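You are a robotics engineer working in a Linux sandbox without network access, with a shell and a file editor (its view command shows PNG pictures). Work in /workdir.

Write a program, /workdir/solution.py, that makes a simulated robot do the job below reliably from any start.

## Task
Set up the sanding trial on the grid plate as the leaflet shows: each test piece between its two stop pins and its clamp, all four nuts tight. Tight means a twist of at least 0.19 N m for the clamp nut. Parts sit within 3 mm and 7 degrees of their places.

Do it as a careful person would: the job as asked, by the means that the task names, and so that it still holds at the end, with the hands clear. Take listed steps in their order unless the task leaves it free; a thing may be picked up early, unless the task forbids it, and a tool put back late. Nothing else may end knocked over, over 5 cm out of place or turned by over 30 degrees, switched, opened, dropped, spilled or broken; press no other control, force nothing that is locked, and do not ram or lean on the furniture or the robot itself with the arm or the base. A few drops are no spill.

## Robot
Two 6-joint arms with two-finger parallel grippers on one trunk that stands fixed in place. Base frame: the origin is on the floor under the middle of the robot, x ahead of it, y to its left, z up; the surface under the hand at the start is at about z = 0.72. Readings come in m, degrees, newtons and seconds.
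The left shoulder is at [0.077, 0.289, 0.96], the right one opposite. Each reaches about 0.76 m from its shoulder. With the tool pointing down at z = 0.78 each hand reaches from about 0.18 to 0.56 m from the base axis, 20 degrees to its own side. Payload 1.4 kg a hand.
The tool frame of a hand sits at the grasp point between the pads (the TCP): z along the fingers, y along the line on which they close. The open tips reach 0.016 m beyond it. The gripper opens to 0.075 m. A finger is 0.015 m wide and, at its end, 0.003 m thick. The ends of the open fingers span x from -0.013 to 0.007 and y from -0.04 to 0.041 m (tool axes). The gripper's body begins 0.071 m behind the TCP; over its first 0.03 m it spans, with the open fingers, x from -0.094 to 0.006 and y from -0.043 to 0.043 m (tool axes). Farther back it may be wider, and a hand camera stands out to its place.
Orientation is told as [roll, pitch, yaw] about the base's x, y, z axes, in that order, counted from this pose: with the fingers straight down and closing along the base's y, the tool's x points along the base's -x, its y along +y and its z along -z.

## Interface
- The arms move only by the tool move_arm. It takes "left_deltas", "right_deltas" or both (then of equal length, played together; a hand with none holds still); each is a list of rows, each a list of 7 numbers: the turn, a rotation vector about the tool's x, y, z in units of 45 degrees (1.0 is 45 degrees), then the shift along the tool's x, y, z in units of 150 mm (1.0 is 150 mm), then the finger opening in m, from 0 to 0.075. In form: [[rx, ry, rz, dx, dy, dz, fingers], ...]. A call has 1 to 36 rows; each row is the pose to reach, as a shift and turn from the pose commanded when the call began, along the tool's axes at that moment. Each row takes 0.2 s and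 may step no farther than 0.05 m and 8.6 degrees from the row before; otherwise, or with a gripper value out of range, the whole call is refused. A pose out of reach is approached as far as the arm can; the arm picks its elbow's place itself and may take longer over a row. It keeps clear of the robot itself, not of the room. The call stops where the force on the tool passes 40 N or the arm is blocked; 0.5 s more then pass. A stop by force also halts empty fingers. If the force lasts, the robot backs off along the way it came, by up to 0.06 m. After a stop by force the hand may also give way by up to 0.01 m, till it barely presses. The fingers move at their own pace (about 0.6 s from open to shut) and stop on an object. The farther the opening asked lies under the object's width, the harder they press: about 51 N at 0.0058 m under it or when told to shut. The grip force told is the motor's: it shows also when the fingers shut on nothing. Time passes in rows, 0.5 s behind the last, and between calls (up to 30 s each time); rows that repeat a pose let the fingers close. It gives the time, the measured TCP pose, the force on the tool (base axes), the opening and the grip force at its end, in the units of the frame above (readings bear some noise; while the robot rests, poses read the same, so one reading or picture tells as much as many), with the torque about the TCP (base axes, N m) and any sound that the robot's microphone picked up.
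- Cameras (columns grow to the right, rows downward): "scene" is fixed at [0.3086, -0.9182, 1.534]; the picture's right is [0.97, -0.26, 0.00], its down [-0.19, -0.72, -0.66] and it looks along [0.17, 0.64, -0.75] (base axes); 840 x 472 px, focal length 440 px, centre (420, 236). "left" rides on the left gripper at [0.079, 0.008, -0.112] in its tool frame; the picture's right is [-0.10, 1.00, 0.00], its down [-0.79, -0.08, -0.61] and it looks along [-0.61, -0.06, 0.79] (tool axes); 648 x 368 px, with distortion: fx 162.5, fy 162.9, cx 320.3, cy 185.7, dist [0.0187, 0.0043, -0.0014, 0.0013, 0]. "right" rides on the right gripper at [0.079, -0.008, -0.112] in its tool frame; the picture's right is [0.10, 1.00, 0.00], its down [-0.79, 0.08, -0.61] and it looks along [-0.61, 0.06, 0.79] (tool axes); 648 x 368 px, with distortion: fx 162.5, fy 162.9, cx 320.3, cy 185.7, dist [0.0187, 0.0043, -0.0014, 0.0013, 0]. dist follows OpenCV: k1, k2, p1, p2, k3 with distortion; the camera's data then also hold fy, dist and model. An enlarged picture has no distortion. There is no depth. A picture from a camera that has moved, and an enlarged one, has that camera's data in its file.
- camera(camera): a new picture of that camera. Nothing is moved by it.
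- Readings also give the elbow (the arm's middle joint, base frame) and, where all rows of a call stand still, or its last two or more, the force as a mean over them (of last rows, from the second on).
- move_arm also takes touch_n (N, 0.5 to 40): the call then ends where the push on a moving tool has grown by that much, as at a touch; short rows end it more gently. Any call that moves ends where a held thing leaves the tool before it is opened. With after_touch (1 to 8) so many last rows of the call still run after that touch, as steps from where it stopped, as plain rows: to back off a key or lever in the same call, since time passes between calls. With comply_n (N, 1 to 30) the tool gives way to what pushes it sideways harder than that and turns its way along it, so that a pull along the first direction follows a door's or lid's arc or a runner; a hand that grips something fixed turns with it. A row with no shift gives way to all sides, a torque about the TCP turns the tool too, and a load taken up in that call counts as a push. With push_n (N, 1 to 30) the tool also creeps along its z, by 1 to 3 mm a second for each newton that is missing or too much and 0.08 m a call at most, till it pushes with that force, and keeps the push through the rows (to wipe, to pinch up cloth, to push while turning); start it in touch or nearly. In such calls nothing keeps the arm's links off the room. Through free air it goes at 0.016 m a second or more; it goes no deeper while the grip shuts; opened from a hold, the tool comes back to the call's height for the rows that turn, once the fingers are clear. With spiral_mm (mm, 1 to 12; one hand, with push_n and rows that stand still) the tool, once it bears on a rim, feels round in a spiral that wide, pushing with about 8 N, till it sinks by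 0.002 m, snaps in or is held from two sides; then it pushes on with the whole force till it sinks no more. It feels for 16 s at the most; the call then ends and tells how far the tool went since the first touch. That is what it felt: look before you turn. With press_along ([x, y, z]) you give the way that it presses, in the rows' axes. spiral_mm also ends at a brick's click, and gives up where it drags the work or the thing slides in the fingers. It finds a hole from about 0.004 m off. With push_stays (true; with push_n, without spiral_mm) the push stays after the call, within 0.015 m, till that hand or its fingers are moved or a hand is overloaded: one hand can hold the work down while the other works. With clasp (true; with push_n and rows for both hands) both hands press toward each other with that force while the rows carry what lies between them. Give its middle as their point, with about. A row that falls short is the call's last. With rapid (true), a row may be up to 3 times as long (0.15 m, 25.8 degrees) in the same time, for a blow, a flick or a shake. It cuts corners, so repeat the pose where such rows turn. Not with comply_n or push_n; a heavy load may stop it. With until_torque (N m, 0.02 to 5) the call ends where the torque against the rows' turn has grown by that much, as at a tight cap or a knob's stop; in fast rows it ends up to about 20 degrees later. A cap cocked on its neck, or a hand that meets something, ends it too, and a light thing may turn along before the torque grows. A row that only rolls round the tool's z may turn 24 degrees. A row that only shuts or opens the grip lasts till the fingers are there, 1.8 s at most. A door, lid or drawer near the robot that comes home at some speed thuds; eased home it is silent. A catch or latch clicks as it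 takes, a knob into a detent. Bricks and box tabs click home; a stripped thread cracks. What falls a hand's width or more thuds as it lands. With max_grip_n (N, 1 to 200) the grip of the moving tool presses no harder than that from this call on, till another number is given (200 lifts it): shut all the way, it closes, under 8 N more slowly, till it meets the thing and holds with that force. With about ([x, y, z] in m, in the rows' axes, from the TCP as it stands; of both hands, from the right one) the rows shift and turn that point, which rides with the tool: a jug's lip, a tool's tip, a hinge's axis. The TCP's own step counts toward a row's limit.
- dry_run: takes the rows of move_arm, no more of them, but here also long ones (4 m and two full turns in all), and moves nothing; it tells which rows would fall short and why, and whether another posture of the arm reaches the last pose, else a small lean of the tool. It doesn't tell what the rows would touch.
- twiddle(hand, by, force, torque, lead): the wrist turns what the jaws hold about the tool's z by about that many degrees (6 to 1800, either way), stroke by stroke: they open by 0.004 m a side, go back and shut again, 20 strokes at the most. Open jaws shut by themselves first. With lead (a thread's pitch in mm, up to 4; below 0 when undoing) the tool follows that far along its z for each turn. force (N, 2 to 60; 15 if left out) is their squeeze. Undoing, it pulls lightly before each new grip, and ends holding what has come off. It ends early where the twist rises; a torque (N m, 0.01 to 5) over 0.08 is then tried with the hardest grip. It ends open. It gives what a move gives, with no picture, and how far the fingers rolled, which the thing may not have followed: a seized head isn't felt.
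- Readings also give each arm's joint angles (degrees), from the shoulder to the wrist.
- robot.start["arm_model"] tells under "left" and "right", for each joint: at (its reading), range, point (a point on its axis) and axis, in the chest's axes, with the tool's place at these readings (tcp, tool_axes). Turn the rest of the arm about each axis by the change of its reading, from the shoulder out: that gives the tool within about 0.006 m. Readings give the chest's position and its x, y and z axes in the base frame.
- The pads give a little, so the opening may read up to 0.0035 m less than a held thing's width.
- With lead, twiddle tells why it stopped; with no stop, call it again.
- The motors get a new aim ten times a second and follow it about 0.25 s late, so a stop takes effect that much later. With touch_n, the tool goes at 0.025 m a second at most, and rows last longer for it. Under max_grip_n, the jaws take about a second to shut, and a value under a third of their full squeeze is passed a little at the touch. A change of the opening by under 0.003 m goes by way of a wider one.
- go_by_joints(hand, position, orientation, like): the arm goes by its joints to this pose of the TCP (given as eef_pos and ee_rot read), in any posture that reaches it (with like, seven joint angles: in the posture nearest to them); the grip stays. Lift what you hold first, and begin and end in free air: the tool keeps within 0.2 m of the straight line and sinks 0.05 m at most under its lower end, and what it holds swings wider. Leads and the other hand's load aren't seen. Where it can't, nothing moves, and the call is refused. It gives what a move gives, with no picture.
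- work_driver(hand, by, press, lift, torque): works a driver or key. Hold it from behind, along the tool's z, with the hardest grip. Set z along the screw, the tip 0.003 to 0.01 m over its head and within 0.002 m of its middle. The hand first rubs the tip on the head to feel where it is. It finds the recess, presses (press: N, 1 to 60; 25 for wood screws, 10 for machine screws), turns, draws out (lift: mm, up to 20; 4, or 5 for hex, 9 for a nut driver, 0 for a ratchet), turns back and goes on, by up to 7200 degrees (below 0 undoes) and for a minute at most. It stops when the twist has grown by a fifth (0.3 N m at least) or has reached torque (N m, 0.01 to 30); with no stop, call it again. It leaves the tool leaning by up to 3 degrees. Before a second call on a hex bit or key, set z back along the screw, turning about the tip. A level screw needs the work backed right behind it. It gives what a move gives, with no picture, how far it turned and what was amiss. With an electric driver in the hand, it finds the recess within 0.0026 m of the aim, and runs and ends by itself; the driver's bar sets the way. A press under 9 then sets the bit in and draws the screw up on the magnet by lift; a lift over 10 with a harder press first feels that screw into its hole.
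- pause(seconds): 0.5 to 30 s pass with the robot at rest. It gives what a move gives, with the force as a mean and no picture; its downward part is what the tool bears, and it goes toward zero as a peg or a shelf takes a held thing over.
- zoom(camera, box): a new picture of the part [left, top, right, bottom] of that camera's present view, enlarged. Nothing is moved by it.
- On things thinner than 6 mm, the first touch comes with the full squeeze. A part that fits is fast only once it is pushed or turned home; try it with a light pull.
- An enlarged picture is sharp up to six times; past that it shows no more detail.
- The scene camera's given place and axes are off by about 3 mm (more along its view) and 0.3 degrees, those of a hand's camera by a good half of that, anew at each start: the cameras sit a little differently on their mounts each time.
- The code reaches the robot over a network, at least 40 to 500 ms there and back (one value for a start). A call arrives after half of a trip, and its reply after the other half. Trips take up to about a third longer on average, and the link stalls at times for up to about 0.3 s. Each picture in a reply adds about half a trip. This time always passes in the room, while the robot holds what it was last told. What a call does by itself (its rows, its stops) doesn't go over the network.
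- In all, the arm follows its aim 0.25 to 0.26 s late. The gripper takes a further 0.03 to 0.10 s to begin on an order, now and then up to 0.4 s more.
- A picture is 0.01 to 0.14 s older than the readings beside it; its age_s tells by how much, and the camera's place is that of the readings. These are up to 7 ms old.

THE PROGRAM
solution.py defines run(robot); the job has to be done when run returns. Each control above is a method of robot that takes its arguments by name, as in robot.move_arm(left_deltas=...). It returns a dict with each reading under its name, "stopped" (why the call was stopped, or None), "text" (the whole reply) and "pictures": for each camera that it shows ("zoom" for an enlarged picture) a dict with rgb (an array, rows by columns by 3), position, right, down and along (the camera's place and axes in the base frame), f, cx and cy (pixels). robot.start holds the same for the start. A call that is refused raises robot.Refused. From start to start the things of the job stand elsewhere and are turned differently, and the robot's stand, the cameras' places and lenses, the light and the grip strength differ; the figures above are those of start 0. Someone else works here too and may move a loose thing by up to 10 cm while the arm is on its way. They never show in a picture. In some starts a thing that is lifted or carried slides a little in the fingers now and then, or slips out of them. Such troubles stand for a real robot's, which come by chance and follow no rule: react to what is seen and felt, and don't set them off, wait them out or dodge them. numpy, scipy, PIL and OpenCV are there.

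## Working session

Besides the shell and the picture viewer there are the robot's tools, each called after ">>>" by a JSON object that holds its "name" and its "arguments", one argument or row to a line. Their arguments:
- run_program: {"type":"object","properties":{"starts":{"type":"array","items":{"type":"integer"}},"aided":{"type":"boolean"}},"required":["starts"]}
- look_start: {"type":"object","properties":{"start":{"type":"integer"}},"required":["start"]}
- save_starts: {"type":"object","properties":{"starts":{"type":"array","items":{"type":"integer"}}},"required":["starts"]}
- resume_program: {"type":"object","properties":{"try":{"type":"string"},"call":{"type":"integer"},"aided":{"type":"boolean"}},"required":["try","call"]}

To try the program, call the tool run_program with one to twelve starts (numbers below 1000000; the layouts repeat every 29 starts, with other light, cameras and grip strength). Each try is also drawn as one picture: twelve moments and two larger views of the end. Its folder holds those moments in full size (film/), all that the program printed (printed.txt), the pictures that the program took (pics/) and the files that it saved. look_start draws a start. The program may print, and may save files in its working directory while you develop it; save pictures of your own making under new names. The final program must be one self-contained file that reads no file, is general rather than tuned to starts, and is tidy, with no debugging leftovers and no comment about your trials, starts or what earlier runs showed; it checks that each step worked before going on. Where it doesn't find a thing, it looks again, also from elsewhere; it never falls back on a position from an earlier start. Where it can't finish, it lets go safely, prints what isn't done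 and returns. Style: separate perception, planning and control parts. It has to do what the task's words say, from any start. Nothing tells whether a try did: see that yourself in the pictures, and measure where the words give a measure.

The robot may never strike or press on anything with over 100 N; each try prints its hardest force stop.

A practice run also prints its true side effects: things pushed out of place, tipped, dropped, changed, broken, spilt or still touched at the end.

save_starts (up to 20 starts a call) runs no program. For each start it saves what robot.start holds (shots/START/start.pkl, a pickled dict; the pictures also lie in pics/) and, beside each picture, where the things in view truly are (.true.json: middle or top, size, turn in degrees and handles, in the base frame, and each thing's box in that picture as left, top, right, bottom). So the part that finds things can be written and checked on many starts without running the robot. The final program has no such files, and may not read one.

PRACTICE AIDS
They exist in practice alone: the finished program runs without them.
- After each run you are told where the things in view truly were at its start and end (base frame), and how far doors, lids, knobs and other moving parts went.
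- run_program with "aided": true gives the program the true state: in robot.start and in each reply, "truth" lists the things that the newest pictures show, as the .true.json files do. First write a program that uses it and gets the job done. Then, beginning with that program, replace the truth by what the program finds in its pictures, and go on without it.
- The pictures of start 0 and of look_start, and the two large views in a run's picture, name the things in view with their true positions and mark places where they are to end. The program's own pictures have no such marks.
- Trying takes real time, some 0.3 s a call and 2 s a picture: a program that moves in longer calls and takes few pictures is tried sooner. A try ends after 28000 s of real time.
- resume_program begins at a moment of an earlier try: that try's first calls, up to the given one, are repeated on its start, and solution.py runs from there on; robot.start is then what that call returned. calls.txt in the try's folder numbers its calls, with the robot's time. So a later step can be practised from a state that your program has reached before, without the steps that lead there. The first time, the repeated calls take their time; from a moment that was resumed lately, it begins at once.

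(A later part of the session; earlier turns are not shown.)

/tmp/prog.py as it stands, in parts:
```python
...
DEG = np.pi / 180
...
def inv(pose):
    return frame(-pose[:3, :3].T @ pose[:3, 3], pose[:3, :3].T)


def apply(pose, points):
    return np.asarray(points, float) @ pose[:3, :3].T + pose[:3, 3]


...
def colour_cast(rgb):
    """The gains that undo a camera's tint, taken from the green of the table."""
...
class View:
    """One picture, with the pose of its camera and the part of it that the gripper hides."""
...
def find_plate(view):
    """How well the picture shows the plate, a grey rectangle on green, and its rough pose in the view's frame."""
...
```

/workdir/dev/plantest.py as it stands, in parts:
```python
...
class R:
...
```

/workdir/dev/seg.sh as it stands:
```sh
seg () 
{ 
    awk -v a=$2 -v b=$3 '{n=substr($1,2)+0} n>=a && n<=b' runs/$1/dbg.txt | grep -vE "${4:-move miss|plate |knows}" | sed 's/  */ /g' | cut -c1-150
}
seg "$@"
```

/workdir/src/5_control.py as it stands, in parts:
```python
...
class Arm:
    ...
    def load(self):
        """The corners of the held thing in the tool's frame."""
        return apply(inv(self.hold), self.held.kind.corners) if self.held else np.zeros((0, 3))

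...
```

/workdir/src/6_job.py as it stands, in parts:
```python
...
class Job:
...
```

```bash
cd /workdir && sed -n 355,635p src/3_perception.py
```

```text
    return np.where((PLATE_NEAR < x) & (x < PLATE_FAR) & (np.abs(y) < PLATE_SIDE), 0.0, TABLE)


def colour_mask(view, kind):
    """The pixels that may belong to a kind of part. Glare makes black look grey, which counts off the plate."""
    colours = view.colours()
    if kind is RACK:
        return colours["wood"] | colours["black"]
    if kind.vivid:
        return colours[kind.colour]
    x, y = np.meshgrid(np.linspace(PLATE_NEAR, PLATE_FAR, 9), np.linspace(-PLATE_SIDE, PLATE_SIDE, 13))
    points = np.array([(*spot, z) for spot in zip(x.ravel(), y.ravel()) for z in (TABLE, 0)])
    points = points[apply(inv(view.pose), points)[:, 2] > 0.02]
    on_plate = cv2.dilate(view.silhouette([points] if len(points) else []), np.ones((5, 5), np.uint8)) > 0
    return (colours["black"] & (kind.colour == "black")) | (colours["grey"] & ~on_plate)


def landing(view, pixel, height):
    """Where the ray through a pixel comes down to a height over the plate, else over the table."""
    spot = view.on_level(pixel, height)
    return spot if spot is None or surface_at(spot) > TABLE else view.on_level(pixel, height + TABLE)


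def find_things(view, kind):
    """Everything in a picture that has the colour and the silhouette of an upright part of a kind."""
    rest = kind.resting()
    mask = (colour_mask(view, kind) & (view.hidden == 0)).astype(np.uint8)
    votes = ((2.0 * mask - 1) * (view.hidden == 0)).astype(np.float32)
    solids = [apply(rest, solid) for solid in kind.solids]
    middle = np.concatenate(solids).mean(0)
    count, _, stats, centres = cv2.connectedComponentsWithStats(mask)
    found = []
    for blob in range(1, count):
        spot = landing(view, centres[blob], middle[2]) if stats[blob, 4] >= 12 else None
        if spot is None or np.linalg.norm(spot[:2]) > 0.8:
            continue
        here = []
        for yaw in np.arange(0, max(kind.symmetry, 1e-3), 7.5 * DEG):
            pose = level(*spot, yaw) @ frame(-middle)
            placed = [apply(pose, solid) for solid in solids]
            pixels = view.pixels(np.concatenate(placed))
            area = cv2.contourArea(cv2.convexHull(pixels.astype(np.float32)))
            if not 0.4 < stats[blob, 4] / max(area, 1) < 4.5 or area > 60000:
                continue
            border = int(max(2, 0.1 * np.sqrt(area)))
            origin = np.floor(pixels.min(0)) - border
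            shape = (np.ceil(pixels.max(0)) + border - origin + 1).astype(int)
            inner = view.silhouette(placed, origin, shape[::-1])
            ring = cv2.dilate(inner, np.ones((2 * border + 1,) * 2, np.uint8)) - inner
            template = (0.6 * inner / inner.sum() - 0.4 * ring / ring.sum()).astype(np.float32)
            play = (np.maximum(stats[blob, 2:4] - shape, 0) // 2 + 3 * border).astype(int)
            window = cv2.warpAffine(votes, np.c_[np.eye(2), play - origin], tuple(shape + 2 * play),
                                    flags=cv2.INTER_NEAREST)
            match = cv2.matchTemplate(window, template, cv2.TM_CCORR)
            for i, j in np.argwhere((match > 0.55) & (match == cv2.dilate(match, np.ones((9, 9))))):
                moved = view.on_level(centres[blob] + (j, i) - play, spot[2])
                if moved is not None:
                    here.append(Thing(kind, shifted(pose, *(moved - spot)) @ rest, float(match[i, j])))
        found += here
    return distinct(found)


def same_place(a, b):
    return np.linalg.norm((a.middle - b.middle)[:2]) < 0.65 * a.kind.size[:2].min()


def distinct(things):
    """The best of the things that stand in the same place."""
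    kept = []
    for thing in sorted(things, key=lambda t: -t.score):
        if not any(same_place(thing, other) for other in kept):
            kept.append(thing)
    return kept


def colour_share(view, thing):
    """How much of a thing's silhouette has its colour; None if the picture shows too little of it."""
    blends_in = thing.kind.colour == "grey" and surface_at(thing.corners).max() > TABLE
    if blends_in or not view.covers(view.pixels(thing.corners)).all():
        return None
    inside = view.silhouette(thing.solids[:1]) > 0
    shown = inside & (view.hidden == 0)
    if shown.sum() < max(20, 0.6 * inside.sum()):
        return None
    return colour_mask(view, thing.kind)[shown].mean()


def refine(view, thing, spread, reach, axes=np.eye(3)):
    """A thing fitted to its outline in a picture; spread holds its doubt in mm and degrees along the axes."""
    turn = np.kron(np.eye(2), axes)
    prior = turn @ np.diag((np.array(spread) * np.repeat([MM, DEG], 3)) ** 2) @ turn.T
    outlines = [thing.solids] + [thing.solids[:1]] * (thing.kind is PIN and not thing.seated)
    sight = view.pose[:3, 3] - thing.middle
    face_shows = thing.pose[:3, 2] @ sight > 0.25 * np.linalg.norm(sight)
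    faces = [([apply(thing.pose, face)], colour) for face, colour in thing.kind.faces if face_shows]
    fit = fit_solids(view, [(solids, thing.kind.colour) for solids in outlines] + faces, reach, prior, thing.middle)
    return replace(thing, pose=nudge(fit.twist, thing.middle) @ thing.pose, score=fit.edges)


def refine_resting(view, thing, reach, height_doubt=1.0):
    lean, turn = 2 if thing.askew else 0.1, 8 if thing.symmetry else 0.01
    return refine(view, thing, (reach / MM, reach / MM, height_doubt, lean, lean, turn), reach)


class Search:
    """Looks in several pictures at once for a thing that may lie anyhow."""
    COMPASS = np.array([np.cos(np.arange(24) * 15 * DEG), np.sin(np.arange(24) * 15 * DEG)])

    def __init__(self, views, kind, known):
        self.kind, self.corners = kind, kind.corners[::1 + len(kind.corners) // 90]
        self.random = np.random.default_rng(0)
        alike = [thing for thing in known if thing.kind.colour == kind.colour or not (thing.kind.vivid or kind.vivid)]
        self.views = []
        for view in views:
            mask = view.colours()["grey"] if kind.colour == "grey" else colour_mask(view, kind)
            if kind.vivid:
                tinged = cv2.GaussianBlur(view.log, (0, 0), 0.7) @ CONTRAST[kind.colour][0] > 0.35
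                mask = mask | (tinged & (view.without(known).hidden == 0))
            self.views.append((view.without(alike), np.float32(mask)))

    def _corners_at(self, poses):
        return self.corners @ poses[:, :3, :3].swapaxes(1, 2) + poses[:, None, :3, 3]

    def scores(self, poses, gap=2.0):
        """How much of the outline at each pose has the thing's colour a gap of pixels inside, and another outside."""
        matched, shown = 0.0, 0.3
        for view, mask in self.views:
            pixels = view.pixels(self._corners_at(poses))
            hull = np.take_along_axis(pixels, (pixels @ self.COMPASS).argmax(1)[..., None], 1)
            runs = np.repeat(np.roll(hull, -1, 1) - hull, 4, 1)
            lengths = np.linalg.norm(runs, axis=-1) + 1e-9
            points = np.repeat(hull, 4, 1) + runs * np.tile([0.1, 0.37, 0.63, 0.9], 24)[:, None]
            outward = gap * runs[..., ::-1] * (1, -1) / lengths[..., None]
            inner, outer = (np.float32(np.clip(points + side * outward, -1e4, 1e4)) for side in (-1, 1))
            drop = (view.sample(inner, self.kind.colour) - view.sample(outer, self.kind.colour)).max(-1)
            inside, outside = (cv2.remap(mask, grid, None, cv2.INTER_LINEAR) for grid in (inner, outer))
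            edge = np.clip(np.nan_to_num(drop) / 0.3, 0, 1) * (1 - 0.7 * outside * self.kind.vivid)
            weights = np.isfinite(drop) * lengths / lengths.sum(1, keepdims=True)
            matched, shown = matched + (weights * inside * (0.25 + 0.75 * edge)).sum(1), shown + weights.sum(1)
        return matched / shown * (poses[:, 2, 2] > -0.1)

    def _shaken(self, poses, size, askew):
        """The poses moved at random, and then set on the table or the plate or, if askew, kept from sinking in."""
        twists = self.random.normal(size=(len(poses), 6)) * self.random.uniform(0, size, (len(poses), 1))
        twists *= (1, 1, askew, askew, askew, 1)
        turns = Rotation.from_rotvec(3 * twists[:, 3:] / self.kind.size.max()).as_matrix()
        middles = poses[:, :3, :3] @ self.kind.middle + poses[:, :3, 3] + twists[:, :3]
        poses = poses.copy()
        poses[:, :3, :3] = turns @ poses[:, :3, :3]
        poses[:, :3, 3] = middles - poses[:, :3, :3] @ self.kind.middle
        corners = self._corners_at(poses)
        sunk = ((surface_at(corners) if askew else surface_at(middles[:, None])) - corners[..., 2]).max(1)
        poses[:, 2, 3] += np.maximum(sunk - 2 * MM, 0) if askew else sunk
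        return poses

    def _climb(self, poses, askew):
        poses = self._shaken(poses, 5 * MM, askew)
        scores = self.scores(poses)
        for count, size in zip(np.geomspace(200, 4, 40).astype(int), np.geomspace(12 * MM, 1.5 * MM, 40)):
            poses = poses[np.argsort(-scores)[:count]]
            young = self._shaken(np.repeat(poses, 1000 // count, 0), size, askew)
            family = np.concatenate([poses[:, None], young.reshape(count, -1, 4, 4)], 1)
            merits = self.scores(family.reshape(-1, 4, 4), np.clip(size / (3 * MM), 1, 2.5)).reshape(count, -1)
            poses, scores = family[np.arange(count), merits.argmax(1)], merits.max(1)
        best = poses[scores.argmax()]
        return Thing(self.kind, best, float(self.scores(best[None])[0]), askew=askew)

    def over(self, spots):
        """The likeliest thing near these spots that rests on a level, and the likeliest that lies askew."""
        points = spots[:, None] + np.array([0, 0, 0.015]) * np.arange(0.5, 4)[:, None]
        coloured = np.sum([view.at(points, mask) for view, mask in self.views], 0)
        points = points[coloured > max(0.5, 0.6 * coloured.max())]
        if not len(points):
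            return []
        starts = np.tile(np.eye(4), (2, 8000, 1, 1))
        yaws = Rotation.from_rotvec(self.random.uniform(0, 2 * np.pi, (8000, 1)) * (0, 0, 1)).as_matrix()
        starts[..., :3, :3] = yaws @ self.random.choice(self.kind.rests, 8000)[:, :3, :3]
        starts[1, ::2, :3, :3] = Rotation.random(4000, self.random).as_matrix()
        starts[..., :3, 3] = self.random.choice(points, 8000) - starts[..., :3, :3] @ self.kind.middle
        return [self._climb(starts[0], False), self._climb(starts[1], True)]


class Bench:
    """What is known to lie where."""

    def __init__(self):
        self.plate = Thing(PLATE, np.eye(4))
        self.studs = [Thing(STUD, frame(foot)) for foot in STUD_FEET]
        self.placed, self.loose = [], []
        self.spots = np.stack(np.meshgrid(np.arange(-0.3, 0.4, CELL), np.arange(-0.6, 0.6, CELL), TABLE), -1)[:, :, 0]
        self.bare = np.zeros(self.spots.shape[:2], bool)  # the spots where the table itself has been seen
        self.covered = self.bare.copy()                   # those where something else has been seen

    def of_kind(self, kind):
        return [thing for thing in self.loose if thing.kind is kind]

    def around(self, thing=None):
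        return [other for other in [self.plate] + self.studs + self.placed + self.loose if other is not thing]

    def leaflet_height(self, points):
        """How high the leaflet is at these points: it is what rises, leaning back, behind the plate."""
        board = np.uint8(self.covered & ~self.bare & (self.spots[..., 0] > PLATE_FAR + 0.03))
        heights = TABLE + 1.7 * CELL * np.cumsum(cv2.morphologyEx(board, cv2.MORPH_OPEN, np.ones((21, 5))), axis=1)
        column, row = np.moveaxis(np.round((points - self.spots[0, 0])[..., :2] / CELL).astype(int), -1, 0)
        return heights[np.clip(row, 0, heights.shape[0] - 1), np.clip(column, 0, heights.shape[1] - 1)]

    def on_table(self, thing):
        """Whether a thing lies on the plate or amid bare table, unlike a drawing on the leaflet."""
        near = np.linalg.norm((self.spots - thing.middle)[..., :2], axis=-1) < thing.kind.size.max() / 2 + 0.06
        return surface_at(thing.middle) > TABLE or self.bare[near].sum() > 0.15 * near.sum()

    def clear_view(self, view, thing):
        """The view without the things that may cover a thing or run together with it."""
        eye = view.pose[:3, 3]

        def disturbs(other):
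            if other.kind is RACK or other.kind is thing.kind and same_place(thing, other):
                return False
            nearer = np.linalg.norm(other.middle - eye) < np.linalg.norm(thing.middle - eye)
            return other.corners[:, 2].max() > thing.middle[2] and (nearer or other.kind.colour == thing.kind.colour)

        return view.without(filter(disturbs, self.studs + self.placed + self.loose))

    def notice(self, view, kinds):
        """Brings the list of loose things up to date with a wide picture."""
        eye = view.pose[:3, 3]
        sight = 0.12 + 0.9 * (eye[2] - TABLE)

        def near(thing):
            return distance(view.pose, thing.pose) < sight

        votes = view.at(self.spots, np.where(view.colours()["green"], 1, -1))
        ranges = np.linalg.norm((self.spots - eye)[..., :2], axis=-1)
        self.bare |= (votes > 0.5) & (ranges < 1.3 * sight)
        self.covered |= (votes < -0.5) & (ranges < 1.6 * sight)
        for thing in [t for t in self.loose if near(t)]:
            share = colour_share(self.clear_view(view, thing), thing)
            if share is not None and share < 0.35:
                self.loose.remove(thing)
        for kind in kinds:
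            for thing in filter(near, self._sightings(view, kind)):
                is_placed = any(other.kind is kind and same_place(thing, other) for other in self.placed)
                if is_placed or not self.on_table(thing):
                    continue
                thing = refine_resting(self.clear_view(view, thing), thing, 5 * MM, 0.3)
                if thing.score > (0.6 if kind.vivid else 0.72):
                    self._enter(thing)

    def search(self, views, kind, point, radius):
        """A thing of a kind that is not yet known, however it lies near a point, or None."""
        near = np.linalg.norm((self.spots - point)[..., :2], axis=-1) < radius
        open_ground = cv2.dilate(np.uint8(self.bare), np.ones((7, 7))) | (surface_at(self.spots) > TABLE)
        found = Search(views, kind, self.studs + self.placed + self.loose).over(self.spots[near & (open_ground > 0)])
        dbg("   search", kind.name, *[x for t in found for x in (np.round(t.middle / MM), round(lean_of(t.pose) / DEG), round(t.score, 2))])
        least = (0.63 if kind.vivid else 0.7) * len(views) / (len(views) + 0.3)
        found = [thing for thing in found if thing.score > least and self.on_table(thing)]
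        return max(found, key=lambda thing: thing.score - 0.06 * thing.askew, default=None)

    def _sightings(self, view, kind):
        if kind is not PIN:
            return find_things(view.without(self.placed), kind)
        seated = [Thing(PIN, rack.pose @ seat, seated=True) for rack in self.of_kind(RACK) for seat in RACK_SEATS]
        return [pin for pin in seated if (colour_share(view, pin) or 0) > 0.7]

    def _enter(self, thing):
        """Updates the known thing in that place, or lets the sighting take the place of weaker ones."""
        rivals = [other for other in self.loose if (same_place(thing, other) or same_place(other, thing))
                  and {thing.kind, other.kind} != {PIN, RACK}]
        known = [other for other in rivals if other.kind is thing.kind]
        if not all(other.upright for other in rivals):
            return
        if known:
            old = known[0]
            spare = yaw_of(thing.pose) - yaw_of(old.pose) - thing.turned_from(old.pose)
            old.pose = nudge(np.r_[np.zeros(5), -spare], thing.middle) @ thing.pose
            old.score, old.seated = thing.score, thing.seated
        elif all((other.kind.vivid, other.score) < (thing.kind.vivid, thing.score) for other in rivals):
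            self.loose = [other for other in self.loose if other not in rivals]
            self.loose.append(thing)
```

```bash
cd /workdir && bash dev/seg.sh 042_start24 465 490 "move miss|plate " | cut -c1-170 | head -70; ls runs/042_start24 | head -30
```

```text
#465 514s line up 7 [ 6.05 0.21 -8.07 -0.09 -0.15 0.16] [ 3.3 -4.4 -0.6]
#467 516s line up 3 [ 0.65 1.75 -3.51 0.12 0.27 -0.03] [-11.9 14.3 0.5]
#469 517s line up 0 [-1.1 -0.41 0.1 0.09 0.01 -0.15] [-2.1 2.2 -0.7]
#471 519s line up -0.7 [-0.39 -0.15 0.47 -0.09 0.01 -0.04] [-0.2 1.2 -0.5]
#473 520s laid [0.34 0.76 0.15 0.21 0.15 0.11] [ 10.7 -13.2 -1.2]
#478 524s measured primed test piece [-0.37 -0.84 -0.12 0.01 0.04 -0.26] 0.96
#478 524s STEP brass test piece C
#478 524s knows lacquered test piece [498.67 214.47 732.55 -0.1 0.7 37.5 ] 0.87
#478 524s knows brass test piece [682.26 -39.16 732.18 -0.1 0.7 33.6 ] 0.83
#478 524s knows clamp [ 276.08 -374.93 729.15 -0.2 0.6 14.6 ] 0.78
#478 524s knows nut [ 264.09 -607.29 733.33 -0.3 0.6 -1.4 ] 0.96
#478 524s knows nut [ 334.54 -582.02 732.49 -0.3 0.6 -1.4 ] 0.92
#478 524s knows clamp [ 329.39 -514.51 729.37 -0.4 0.5 -27.1 ] 0.61
#478 524s knows pin rack [ 620.28 -470.6 731.64 0.8 0.5 169.9 ] 0.71
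#478 524s knows clamp [ 443.7 -491.27 728.09 0. 0.7 57.3 ] 0.61
#478 524s knows clamp [ 425.75 -382.39 727.68 -0.3 0.6 0.9 ] 0.72
#478 524s knows nut [ 478. -555.3 730.89 -0.3 0.6 -1.4 ] 0.87
#478 524s knows nut [ 533.97 -431.72 729.63 -0.3 0.6 -1.4 ] 0.92
#478 524s knows lacquered test piece [512.64 224.97 723.8 0.5 1.3 38.9 ] 0.87
#478 524s knows brass test piece [701.96 -24.37 719.06 0.5 1.3 35. ] 0.83
#478 524s knows clamp [ 303.56 -369.34 719.46 0.2 1.4 16. ] 0.78
#478 524s knows nut [ 296.94 -601.94 722.18 0. 1.4 -0.1 ] 0.96
#478 524s knows nut [ 366.78 -575.06 720.51 0. 1.4 -0.1 ] 0.92
#478 524s knows clamp [ 360.04 -507.67 717.94 -0.3 1.4 -25.7 ] 0.61
#478 524s knows pin rack [ 649.85 -457.1 716.38 2.1 0.1 171.2 ] 0.71
#478 524s knows clamp [ 473.76 -481.8 715.2 0.8 1.2 58.6 ] 0.61
#478 524s knows clamp [ 453.32 -373.36 715.8 0.1 1.4 2.2 ] 0.72
#478 524s knows nut [ 509.55 -545.04 717.06 0. 1.4 -0.1 ] 0.87
#478 524s knows nut [ 562.65 -420.2 715.87 0. 1.4 -0.1 ] 0.92
#478 524s !! the brass test piece lies where no hand can take it
#478 524s STEP brass test piece C
#484 533s knows lacquered test piece [498.91 214.46 732.65 -0.2 0.6 37.5 ] 0.85
#484 533s knows clamp [ 276.54 -374.99 729.37 -0.3 0.6 14.7 ] 0.78
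#484 533s knows nut [ 264.71 -607.36 733.64 -0.3 0.5 -1.4 ] 0.96
#484 533s knows nut [ 335.15 -582.04 732.82 -0.3 0.5 -1.4 ] 0.92
#484 533s knows clamp [ 329.95 -514.54 729.67 -0.5 0.5 -27. ] 0.61
#484 533s knows pin rack [ 620.81 -470.41 732.05 0.8 0.6 170. ] 0.71
#484 533s knows clamp [ 444.25 -491.21 728.43 -0. 0.7 57.4 ] 0.61
#484 533s knows clamp [ 426.21 -382.35 727.97 -0.3 0.5 1. ] 0.72
#484 533s knows nut [ 478.58 -555.22 731.27 -0.4 0.5 -1.4 ] 0.87
#484 533s knows nut [ 534.46 -431.59 729.99 -0.3 0.5 -1.4 ] 0.92
#484 533s knows brass test piece [682.61 -39.35 732.42 -0.2 0.6 35.9 ] 0.9
#484 533s knows lacquered test piece [512.87 224.86 723.82 0.5 1.3 38.7 ] 0.85
#484 533s knows clamp [ 303.56 -369.34 719.46 0.2 1.4 16. ] 0.78
#484 533s knows nut [ 296.94 -601.94 722.18 0. 1.4 -0.1 ] 0.96
#484 533s knows nut [ 366.78 -575.06 720.51 0. 1.4 -0.1 ] 0.92
#484 533s knows clamp [ 360.04 -507.67 717.94 -0.3 1.4 -25.7 ] 0.61
#484 533s knows pin rack [ 649.85 -457.1 716.38 2.1 0.1 171.2 ] 0.71
#484 533s knows clamp [ 473.76 -481.8 715.2 0.8 1.2 58.6 ] 0.61
#484 533s knows clamp [ 453.32 -373.36 715.8 0.1 1.4 2.2 ] 0.72
#484 533s knows nut [ 509.55 -545.04 717.06 0. 1.4 -0.1 ] 0.87
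#484 533s knows nut [ 562.65 -420.2 715.87 0. 1.4 -0.1 ] 0.92
#484 533s knows brass test piece [702.11 -24.8 719.03 0.5 1.3 37.1 ] 0.9
#484 533s !! the brass test piece lies where no hand can take it
#484 533s STEP brass test piece C
#490 540s knows lacquered test piece [498.93 214.28 732.73 -0.2 0.7 37.5 ] 0.93
#490 540s knows clamp [ 276.28 -375.19 729.71 -0.3 0.6 14.7 ] 0.78
#490 540s knows nut [ 264.4 -607.56 734.07 -0.4 0.6 -1.4 ] 0.96
#490 540s knows nut [ 334.84 -582.26 733.23 -0.4 0.6 -1.4 ] 0.92
#490 540s knows clamp [ 329.66 -514.75 730.06 -0.5 0.5 -27. ] 0.61
#490 540s knows pin rack [ 620.52 -470.69 732.41 0.8 0.6 169.9 ] 0.71
#490 540s knows clamp [ 443.96 -491.46 728.81 -0. 0.7 57.4 ] 0.61
#490 540s knows clamp [ 425.95 -382.58 728.3 -0.4 0.6 1. ] 0.72
#490 540s knows nut [ 478.28 -555.47 731.67 -0.4 0.5 -1.4 ] 0.87
#490 540s knows nut [ 534.19 -431.85 730.33 -0.4 0.6 -1.4 ] 0.92
#490 540s knows brass test piece [682.53 -39.77 732.6 -0.2 0.6 35.8 ] 0.9
#490 540s knows lacquered test piece [513. 224.95 723.82 0.5 1.3 38.7 ] 0.93
#490 540s knows clamp [ 303.56 -369.34 719.46 0.2 1.4 16. ] 0.78
#490 540s knows nut [ 296.94 -601.94 722.18 0. 1.4 -0.1 ] 0.96
#490 540s knows nut [ 366.78 -575.06 720.51 0. 1.4 -0.1 ] 0.92
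calls.pkl
calls.txt
dbg.txt
film
film.png
pics
printed.txt
snap_131.pkl
snap_160.pkl
snap_193.pkl
snap_238.pkl
snap_264.pkl
snap_40.pkl
snap_403.pkl
snap_435.pkl
snap_478.pkl
snap_70.pkl
snap_97.pkl
solution.py
```

View /workdir/runs/042_start24/film.png

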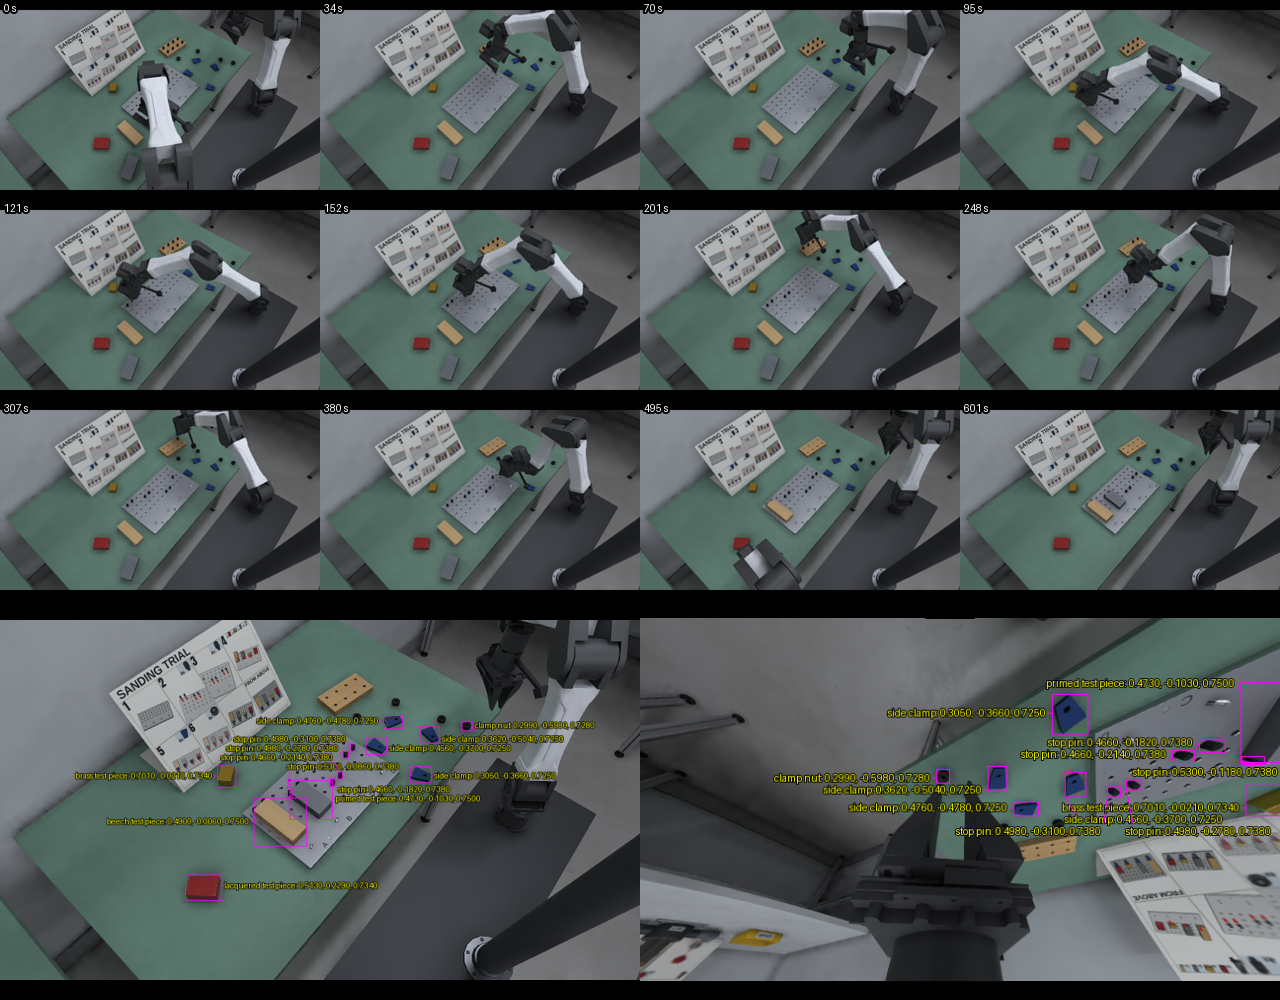

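```bash
cd /workdir && cat dev/plantest.py | head -80; cat dev/recorder.py
```

```text
"""Offline: does every thing of the known layouts have a plan?"""
import sys; sys.path.insert(0,'/workdir/dev')
from replay import *
import json
m = program(); np.set_printoptions(precision=2, suppress=True, linewidth=200)
from prog import *
class R:
    def __init__(s, start): s.start = start
def world(s):
    start = pickle.load(open(f'/workdir/shots/{s}/start.pkl', 'rb'))
    job = Job(R(start))
    plate = None; job.arms = [job.right, job.left]
    for c in ('scene', 'left', 'right'):
        pic = start['pictures'][c]
        match, plate = find_plate(View(pic, colour_cast(pic["rgb"])))
        if match > 0.9: break
    if plate is None: return None
    for arm in job.arms: arm.calibration = Calibration(arm.chain, arm.angles, plate)
    T = {}
    for c in ('scene', 'left', 'right'):
        for t in json.load(open(f'/workdir/shots/{s}/pics/000_{c}.true.json'))['things']: T[(t['name'], tuple(t['centre']))] = t
    for t in T.values():
        kind = {'beech': BEECH, 'primed': PRIMED, 'brass': BRASS, 'lacquered': LACQUERED, 'stop': PIN, 'side': CLAMP}[t['name'].split()[0]]
        x, y, z = t['centre']
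        if kind is PIN: pose = level(x, y, 0.741)
        else: pose = level(x, y, 0.72, (t['yaw'] + 90) * DEG) @ kind.resting()
        job.bench.loose.append(Thing(kind, inv(plate) @ pose, seated=kind is PIN))
    b = apply(plate, job.bench.spots)
    job.bench.bare[:] = (b[..., 0] > 0.2) & (b[..., 0] < 0.65) & (np.abs(b[..., 1] + 0.2) < 0.55) & ~((job.bench.spots[..., 0] > 0.24) & (np.abs(job.bench.spots[..., 1]) < 0.2))
    return job, plate
if __name__ == "__main__":
  for s in range(15):
    w = world(s)
    if w is None: print(s, "no plate"); continue
    job, plate = w
    print(s, "plate", m.pp(plate))
    for step in job.steps:
        if step.kind in PIECES or (step.kind is CLAMP):
            thing = job.bench.of_kind(step.kind)[0]
            legs = plan_legs(job.arms, job.bench, thing, step.place, 0.014, [])
            leg = next(legs, None)
            q = m.DEBUG.get("quiet")
            if leg is None: print("   ", step.kind.name, step.letter, "NO PLAN")
            elif q[4] > 4 or not leg.final or "v" in sys.argv: print("   ", step.kind.name, step.letter, *q[1:])
            job.bench.loose.remove(thing); job.bench.placed.append(Thing(step.kind, step.place))
        elif step.kind is PIN:
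            thing = job.find(PIN, step.place)[0]
            leg = next(plan_legs(job.arms, job.bench, thing, step.place, 0.014, []), None); q = m.DEBUG.get("quiet")
            if leg is None: print("   ", step.kind.name, step.letter, "NO PLAN")
            elif q[4] > 4 or not leg.final or "v" in sys.argv: print("   ", step.kind.name, step.letter, *q[1:])
            job.bench.loose.remove(thing); job.bench.placed.append(Thing(step.kind, step.place, seated=True))
        else:
            print("    nut", step.letter, [(arm.side, round(np.arcsin(hold[0, 2]) / DEG), len(turning_range(arm, step.place, hold)) * 5) for arm, hold in ways_to_turn(job.arms, step.place)[:1]], end="\n" if step.letter == "D" else "")

# ---- development harness (not part of the final program)
import pickle as _pickle, sys as _sys, traceback as _tb, time as _time
DEBUG = {"log": [], "t": 0.0, "out": _sys.stdout, "n": 0, "snap": None}
RESUME = None
def _pack(o):
    if isinstance(o, dict):
        return {k: (("png", cv2.imencode(".png", v)[1].tobytes()) if k == "rgb" else _pack(v)) for k, v in o.items()}
    return o
class _Pickler(_pickle.Pickler):
    def persistent_id(self, o):
        if isinstance(o, type) and globals().get(o.__name__) is o and o.__module__ == Kind.__module__: return ("class", o.__name__)
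        if isinstance(o, Kind): return ("kind", o.name)
        if type(o).__name__ in ("Recorder", "Replay"): return ("robot", None)
class _Unpickler(_pickle.Unpickler):
    def persistent_load(self, key):
        if key[0] == "class": return globals()[key[1]]
        if key[0] == "kind": return [k for k in globals().values() if isinstance(k, Kind) and k.name == key[1]][0]
        return DEBUG["robot"]
_attempt, _init = Job.attempt, Job.__init__
def _attempt2(self, step, *a):
    if DEBUG["snap"]:
        for arm in self.arms: arm.wide.log = arm.wide.log[:1, :1]
        with open(f"{DEBUG['snap']}/snap_{DEBUG['n']}.pkl", "wb") as f: _Pickler(f).dump(self.__dict__)
    return _attempt(self, step, *a)
Job.attempt = _attempt2
def _init2(self, robot):
    if not RESUME: return _init(self, robot)
    DEBUG["robot"] = robot; DEBUG["n"] = robot.n = RESUME[1]
    self.__dict__.update(_Unpickler(open(f"{RESUME[0]}/snap_{RESUME[1]}.pkl", "rb")).load())
    Job.get_ready = lambda self: None
    for k, v in Bench().__dict__.items(): self.bench.__dict__.setdefault(k, v)
Job.__init__ = _init2
_note0 = Arm._note
def _note2(self, reply):
    self.force = np.array(reply[self.side + "_force"]); return _note0(self, reply)
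Arm._note = _note2
class Recorder:
    def __init__(self, robot):
        self._robot, self.start, self.Refused = robot, robot.start, robot.Refused
        self._f = open("calls.pkl", "wb"); _pickle.dump(_pack(dict(self.start)), self._f); self.n = 0
    def __getattr__(self, name):
        def call(**kw):
            self.n += 1; DEBUG["n"] = self.n
            try: r = getattr(self._robot, name)(**kw)
            except self.Refused as e:
                _pickle.dump((name, kw, str(e)), self._f); self._f.flush(); dbg("REFUSED", name, e); raise
            DEBUG["t"] = r.get("time_s", DEBUG["t"]); DEBUG["last"] = r
            _pickle.dump((name, kw, _pack(dict(r))), self._f); self._f.flush()
            extra = [l for l in r["text"].split("\n") if name not in ("zoom", "camera") and not any(l.startswith(p) for p in ("left_", "right_", "chest", "time_s", "left joints allow", "right joints allow", "every row is in"))]
            if extra or r["stopped"]: dbg("        >>", name, extra or r["stopped"])
            return r
        return call
def dbg(*a, quiet=None):
    if quiet: DEBUG["quiet"] = quiet; return
    with np.printoptions(precision=2, suppress=True, linewidth=200):
        print(f"#{DEBUG.get('n', 0)} {DEBUG['t']:.0f}s", *a, file=DEBUG["out"], flush=True)
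def tw(t): return np.asarray(t)[:6] * [1e3, 1e3, 1e3, 1 / DEG, 1 / DEG, 1 / DEG]
def pp(T): return np.r_[T[:3, 3] * 1e3, np.round(rotvec(T) / DEG, 1)]
_run = run
def run(robot):
    DEBUG["out"] = open("dbg.txt", "w"); DEBUG["snap"] = "."
    try: _run(Recorder(robot))
    except Exception as e:
        dbg(_tb.format_exc()); print("CRASH", repr(e))
```

```bash
cd /workdir && cat dev/replay.py | head -70; cat dev/resumed.py | head -40; ls shots | tr '\n' ' '
```

```text
"""Replays a recorded try against the present source, offline."""
import pickle, sys, cv2, numpy as np, glob, os
def unpack(o):
    if isinstance(o, dict):
        return {k: (cv2.imdecode(np.frombuffer(v[1], np.uint8), cv2.IMREAD_COLOR) if k == "rgb" else unpack(v)) for k, v in o.items()}
    return o
def records(path):
    with open(path, "rb") as f:
        while True:
            try: yield pickle.load(f)
            except EOFError: return
class End(BaseException): pass
class Refused(Exception): pass
class Replay:
    Refused = Refused
    def __init__(self, folder, debug, stop=None, hook=None):
        self.it = records(folder + "/calls.pkl"); self.start = unpack(next(self.it)); self.n = 0; self.debug = debug; self.stop = stop
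        self.pics = {}; self.hook = hook
    def __getattr__(self, name):
        def call(**kw):
            if self.stop is not None and self.n >= self.stop: raise End("stop")
            try: n, k, r = next(self.it)
            except StopIteration: raise End("end of record")
            self.n += 1; self.debug["n"] = self.n
            if n != name: raise End(f"call {self.n}: recorded {n}, now {name}")
            if isinstance(r, str): raise Refused(r)
            r = unpack(r); self.debug["t"] = r.get("time_s", self.debug["t"]); self.debug["last"] = r
            return r
        return call
def program(extra=None, source=None):
    text = open(source).read() if source else "".join(open(f).read() for f in sorted(glob.glob("/workdir/src/[1-9]_*.py")) + ([f"/workdir/dev/{extra}.py"] if extra else []) + ["/workdir/dev/recorder.py"])
    open("/tmp/prog.py", "w").write(text)
    import types
    m = types.ModuleType("prog"); sys.modules["prog"] = m
    exec(compile(text, "/tmp/prog.py", "exec"), m.__dict__)
    return m
def rgb_of(view): return np.clip(np.exp(view.log) - 6, 0, 255).astype(np.uint8)
def draw(view, solids, im=None, k=1, colour=(255, 0, 255), gamma=1.0):
    if im is None:
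        im = cv2.resize((255 * (rgb_of(view) / 255.) ** gamma).astype(np.uint8), None, fx=k, fy=k, interpolation=cv2.INTER_CUBIC)
    for s in solids:
        p = np.clip((view.pixels(s) + 0.5) * k - 0.5, -5000, 5000)
        cv2.polylines(im, [cv2.convexHull(np.round(p * 16).astype(np.int32))], True, colour, 1, cv2.LINE_AA, shift=4)
    return im
def sheet(ims, cols, name):
    h = max(i.shape[0] for i in ims); w = max(i.shape[1] for i in ims)
    out = np.zeros((h * -(-len(ims) // cols), w * cols, 3), np.uint8)
    for n, i in enumerate(ims): out[n // cols * h:n // cols * h + i.shape[0], n % cols * w:n % cols * w + i.shape[1]] = i
    cv2.imwrite(f"/workdir/pics/{name}.png", out[:, :, ::-1])
if __name__ == "__main__":
    m = program()
    try: m._run(Replay(sys.argv[1], m.DEBUG))
    except End as e: print("END", e)
"""resumed.py RUN call… : replays a resumed try with its own source; keeps the arguments of every Bench.search up to the last call."""
import sys; sys.path.insert(0,'/workdir/dev')
from replay import *
import io, contextlib
folder = sorted(glob.glob("/workdir/runs/" + sys.argv[1] + "*"))[0]; last = int(sys.argv[2])
m = program(source=folder + "/solution.py"); m.DEBUG["out"] = open("/tmp/show.txt", "w")
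got = []
search = m.Bench.search
def search2(self, views, kind, point, radius):
    t = search(self, views, kind, point, radius)
    got.append(dict(call=m.DEBUG["n"], views=[v.__dict__ for v in views], kind=kind.name, point=point, t=t and t.pose,
                    known=[(o.kind.name, o.pose, o.seated) for o in self.placed + self.loose], bare=self.bare.copy()))
    return t
m.Bench.search = search2
try: m._run(Replay(folder, m.DEBUG, stop=last))
except (End, m.Trouble) as e: print(e)
pickle.dump(got[-3:], open("/tmp/searches.pkl", "wb")); print([g["call"] for g in got])
0 1 10 11 12 13 14 2 3 4 5 6 7 8 9 
```

>>> {"name": "save_starts", "arguments": {
  "starts": [15,16,17,18,19,20,21,22,23,24,25,26,27,28]
}}

```text
shots/15: start.pkl, pics/000_scene.true.json, pics/000_right.true.json, pics/000_left.true.json
shots/16: start.pkl, pics/000_scene.true.json, pics/000_right.true.json, pics/000_left.true.json
shots/17: start.pkl, pics/000_scene.true.json, pics/000_right.true.json, pics/000_left.true.json
shots/18: start.pkl, pics/000_scene.true.json, pics/000_right.true.json, pics/000_left.true.json
shots/19: start.pkl, pics/000_scene.true.json, pics/000_right.true.json, pics/000_left.true.json
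shots/20: start.pkl, pics/000_scene.true.json, pics/000_right.true.json, pics/000_left.true.json
shots/21: start.pkl, pics/000_scene.true.json, pics/000_right.true.json, pics/000_left.true.json
shots/22: start.pkl, pics/000_scene.true.json, pics/000_right.true.json, pics/000_left.true.json
shots/23: start.pkl, pics/000_scene.true.json, pics/000_right.true.json, pics/000_left.true.json
shots/24: start.pkl, pics/000_scene.true.json, pics/000_right.true.json, pics/000_left.true.json
shots/25: start.pkl, pics/000_scene.true.json, pics/000_right.true.json, pics/000_left.true.json
shots/26: start.pkl, pics/000_scene.true.json, pics/000_right.true.json, pics/000_left.true.json
shots/27: start.pkl, pics/000_scene.true.json, pics/000_right.true.json, pics/000_left.true.json
shots/28: start.pkl, pics/000_scene.true.json, pics/000_right.true.json, pics/000_left.true.json
```

```bash
cd /workdir && cat > dev/layouts.py <<'E'
import sys; sys.path.insert(0,'/workdir/dev')
from plantest import *
for s in range(29):
    start = pickle.load(open(f'/workdir/shots/{s}/start.pkl', 'rb'))
    T = {}
    for c in ('scene', 'left', 'right'):
        for t in json.load(open(f'/workdir/shots/{s}/pics/000_{c}.true.json'))['things']: T[(t['name'], tuple(t['centre']))] = t
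    R_, L_ = np.array([0.077, -0.289]), np.array([0.077, 0.289])
    out = []
    for n in ('stop', 'side', 'clamp', 'beech', 'primed', 'brass', 'lacq'):
        P = np.array([t['centre'][:2] for t in T.values() if t['name'].startswith(n)])
        if not len(P): continue
        dr, dl = np.linalg.norm(P - R_, axis=1), np.linalg.norm(P - L_, axis=1)
        out.append(f"{n[:4]} " + (f"{dr.min():.2f}-{dr.max():.2f}" if len(P) > 1 else f"L{dl[0]:.2f}/R{dr[0]:.2f}"))
    plate = None
    for c in ('scene', 'left', 'right'):
        pic = start['pictures'][c]
        match, plate = find_plate(View(pic, colour_cast(pic["rgb"])))
        if match > 0.9: break
    print(s, "plate", None if plate is None else np.round(plate[:2, 3], 2), *out, sep=" | ")
job = Job(R(start)); c = job.right.chain
print(c.lengths, c.shoulder, c.points[1], c.limits / DEG, start["arm_model"]["right"]["range"], apply(inv(c.tool), c.points))
E
python3 dev/layouts.py
```

```text
0 | plate | [ 0.42 -0.19] | stop 0.45-0.53 | side 0.28-0.37 | beec L0.35/R0.44 | prim L0.28/R0.51 | bras L0.59/R0.60 | lacq L0.42/R0.60
1 | plate | [ 0.42 -0.25] | stop 0.51-0.62 | side 0.28-0.44 | beec L0.37/R0.37 | prim L0.29/R0.47 | bras L0.44/R0.49 | lacq L0.40/R0.56
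2 | plate | [ 0.47 -0.2 ] | stop 0.56-0.66 | side 0.27-0.50 | beec L0.36/R0.43 | prim L0.30/R0.51 | bras L0.55/R0.62 | lacq L0.40/R0.59
3 | plate | [ 0.46 -0.19] | stop 0.58-0.63 | side 0.30-0.47 | beec L0.42/R0.47 | prim L0.32/R0.53 | bras L0.67/R0.61 | lacq L0.49/R0.63
4 | plate | [ 0.42 -0.3 ] | stop 0.54-0.65 | side 0.33-0.47 | beec L0.43/R0.36 | prim L0.29/R0.44 | bras L0.68/R0.61 | lacq L0.52/R0.56
5 | plate | [ 0.47 -0.16] | stop 0.48-0.58 | side 0.23-0.37 | beec L0.37/R0.48 | prim L0.32/R0.60 | bras L0.57/R0.71 | lacq L0.46/R0.69
6 | plate | [ 0.41 -0.25] | stop 0.53-0.60 | side 0.21-0.40 | beec L0.37/R0.38 | prim L0.29/R0.49 | bras L0.47/R0.50 | lacq L0.49/R0.61
7 | plate | [ 0.36 -0.1 ] | stop 0.44-0.52 | side 0.16-0.34 | beec L0.25/R0.47 | prim L0.25/R0.62 | bras L0.38/R0.57 | lacq L0.51/R0.73
8 | plate | [ 0.38 -0.15] | stop 0.45-0.49 | side 0.19-0.33 | beec L0.26/R0.43 | prim L0.18/R0.54 | bras L0.49/R0.61 | lacq L0.41/R0.54
9 | plate | [ 0.42 -0.2 ] | stop 0.48-0.56 | side 0.24-0.38 | beec L0.34/R0.42 | prim L0.24/R0.51 | bras L0.56/R0.60 | lacq L0.45/R0.58
10 | plate | [ 0.46 -0.15] | stop 0.55-0.65 | side 0.27-0.47 | beec L0.35/R0.50 | prim L0.27/R0.59 | bras L0.56/R0.66 | lacq L0.45/R0.66
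11 | plate | [ 0.37 -0.25] | stop 0.44-0.55 | side 0.27-0.40 | beec L0.34/R0.35 | prim L0.26/R0.50 | bras L0.50/R0.50 | lacq L0.39/R0.46
12 | plate | [ 0.36 -0.1 ] | stop 0.46-0.54 | side 0.15-0.38 | beec L0.24/R0.48 | prim L0.18/R0.55 | bras L0.55/R0.59 | lacq L0.40/R0.57
13 | plate | [ 0.32 -0.16] | stop 0.40-0.44 | side 0.18-0.28 | beec L0.27/R0.44 | prim L0.23/R0.59 | bras L0.48/R0.52 | lacq L0.43/R0.64
14 | plate | [ 0.36 -0.3 ] | stop 0.54-0.61 | side 0.31-0.41 | beec L0.37/R0.33 | prim L0.28/R0.43 | bras L0.62/R0.50 | lacq L0.51/R0.49
15 | plate | [ 0.41 -0.25] | stop 0.53-0.62 | side 0.28-0.46 | beec L0.41/R0.40 | prim L0.30/R0.47 | bras L0.57/R0.60 | lacq L0.49/R0.53
16 | plate | [ 0.41 -0.26] | stop 0.57-0.65 | side 0.30-0.41 | beec L0.38/R0.35 | prim L0.29/R0.49 | bras L0.58/R0.55 | lacq L0.54/R0.60
17 | plate | [ 0.37 -0.15] | stop 0.45-0.51 | side 0.19-0.37 | beec L0.28/R0.44 | prim L0.24/R0.59 | bras L0.48/R0.58 | lacq L0.38/R0.55
18 | plate | [ 0.37 -0.2 ] | stop 0.46-0.51 | side 0.17-0.41 | beec L0.29/R0.42 | prim L0.20/R0.52 | bras L0.61/R0.57 | lacq L0.36/R0.58
19 | plate | [ 0.35 -0.26] | stop 0.52-0.56 | side 0.24-0.38 | beec L0.34/R0.37 | prim L0.24/R0.49 | bras L0.43/R0.47 | lacq L0.50/R0.58
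20 | plate | [ 0.42 -0.12] | stop 0.47-0.58 | side 0.19-0.40 | beec L0.28/R0.52 | prim L0.26/R0.64 | bras L0.48/R0.64 | lacq L0.47/R0.71
21 | plate | [ 0.48 -0.11] | stop 0.54-0.63 | side 0.25-0.36 | beec L0.34/R0.53 | prim L0.32/R0.64 | bras L0.65/R0.74 | lacq L0.52/R0.65
22 | plate | [ 0.33 -0.25] | stop 0.43-0.55 | side 0.25-0.41 | beec L0.31/R0.34 | prim L0.20/R0.46 | bras L0.40/R0.39 | lacq L0.43/R0.53
23 | plate | [ 0.41 -0.3 ] | stop 0.54-0.65 | side 0.32-0.44 | beec L0.40/R0.35 | prim L0.34/R0.47 | bras L0.52/R0.48 | lacq L0.61/R0.57
24 | plate | [ 0.46 -0.15] | stop 0.57-0.63 | side 0.24-0.44 | beec L0.41/R0.54 | prim L0.27/R0.57 | bras L0.70/R0.68 | lacq L0.44/R0.68
25 | plate | [ 0.32 -0.25] | stop 0.43-0.53 | side 0.23-0.34 | beec L0.31/R0.33 | prim L0.22/R0.43 | bras L0.56/R0.54 | lacq L0.36/R0.52
26 | plate | [ 0.47 -0.16] | stop 0.58-0.63 | side 0.25-0.53 | beec L0.34/R0.47 | prim L0.29/R0.58 | bras L0.48/R0.59 | lacq L0.40/R0.68
27 | plate | [ 0.47 -0.25] | stop 0.64-0.72 | side 0.29-0.46 | beec L0.42/R0.43 | prim L0.31/R0.48 | bras L0.68/R0.68 | lacq L0.39/R0.56
28 | plate | [ 0.42 -0.25] | stop 0.52-0.57 | side 0.27-0.42 | beec L0.37/R0.35 | prim L0.35/R0.44 | bras L0.65/R0.56 | lacq L0.52/R0.64
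[0.26 0.25 0.07] [ 0.06 -0.3   0.92] [ 0.07 -0.32  0.96] [[-148.  173.]
 [ -88.  118.]
 [  21.  160.]
 [ -88.   88.]
 [   2.  178.]
 [-118.  118.]] [[-148.0, 173.0], [-88.0, 118.0], [0.0, 0.0], [2.0, 175.0], [-88.0, 88.0], [2.0, 178.0], [-118.0, 118.0]] [[ 0.18  0.31  0.02]
 [ 0.17  0.29 -0.02]
 [ 0.11  0.2  -0.26]
 [-0.04 -0.   -0.24]
 [-0.07 -0.03 -0.17]
 [-0.04  0.   -0.13]]
```

```bash
cd /workdir && bash dev/seg.sh 042_start27 40 135 "move miss|plate |knows" | cut -c1-220 | head -50; grep -n "out of reach\|fall short" runs/042_start27/dbg.txt | cut -c1-420 | head
```

```text
#50 93s search stop pin [-44. 227. -10.] 90 0.73 [-51. 215. 8.] 70 0.72
#56 110s search stop pin [-221. 228. -10.] 90 0.55 [-221. 227. -11.] 83 0.57
#56 110s search stop pin [-253. -113. -10.] 90 0.53 [-252. -113. -7.] 75 0.55
#57 128s >> move_arm ["right hand out of reach, approached as far as the arm can: row 14 (row 14: the arm would meet the robot's body; short by 0.004 
#57 128s !! the right arm fell short
#57 128s STEP stop pin A
#69 149s search stop pin [-38. 225. -10.] 90 0.74 [-43. 221. -2.] 94 0.73
#75 166s search stop pin [-214. 217. -10.] 90 0.56 [-212. 217. -7.] 53 0.57
#75 166s search stop pin [-262. -123. -10.] 90 0.56 [-254. -121. 5.] 92 0.56
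#76 183s >> move_arm ["right hand out of reach, approached as far as the arm can: row 15 (row 15: the arm would meet the robot's body; short by 0.003 
#76 183s !! the right arm fell short
#76 183s STEP stop pin A
#88 204s search stop pin [-37. 225. -10.] 90 0.73 [-54. 209. 18.] 90 0.74
#94 220s search stop pin [-222. 228. -10.] 90 0.54 [-205. 222. 10.] 86 0.56
#94 220s search stop pin [-260. -121. -10.] 90 0.58 [-252. -119. 4.] 92 0.55
#95 237s >> move_arm ["right hand out of reach, approached as far as the arm can: row 15 (row 15: the arm would meet the robot's body; short by 0.01 m
#95 237s !! the right arm fell short
#95 237s STEP stop pin A
#107 258s search stop pin [-37. 225. -10.] 90 0.73 [-32. 223. -9.] 69 0.73
#113 274s search stop pin [-215. 217. -10.] 90 0.58 [-208. 224. 2.] 65 0.58
#113 274s search stop pin [-260. -119. -10.] 90 0.55 [-260. -120. -7.] 49 0.56
#114 292s >> move_arm ["right hand out of reach, approached as far as the arm can: row 14 (row 14: the arm would meet the robot's body; short by 0.009
#114 292s !! the right arm fell short
#114 292s STEP stop pin A
#126 312s search stop pin [-36. 225. -10.] 90 0.73 [-38. 222. -6.] 93 0.74
#132 329s search stop pin [-214. 220. -10.] 90 0.55 [-200. 215. 8.] 76 0.57
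#132 329s search stop pin [-262. -121. -10.] 90 0.56 [-262. -122. -7.] 69 0.56
#132 329s search stop pin [ 195. -242. -10.] 90 0.21 [ 196. -287. 27.] 48 0.77
#134 350s search stop pin [ 191. -307. -10.] 90 0.54 [ 343. -148. 16.] 89 0.73
#134 350s leg right final cost 1.8 tilts [40, 40] yaws -18 15 width 13 27
93:#57 128s         >> move_arm ["right hand out of reach, approached as far as the arm can: row 14 (row 14: the arm would meet the robot's body; short by 0.004 m and 0.0 degrees)"]
130:#76 183s         >> move_arm ["right hand out of reach, approached as far as the arm can: row 15 (row 15: the arm would meet the robot's body; short by 0.003 m and 0.0 degrees)"]
167:#95 237s         >> move_arm ["right hand out of reach, approached as far as the arm can: row 15 (row 15: the arm would meet the robot's body; short by 0.01 m and 0.0 degrees)"]
204:#114 292s         >> move_arm ["right hand out of reach, approached as far as the arm can: row 14 (row 14: the arm would meet the robot's body; short by 0.009 m and 0.0 degrees)"]
```

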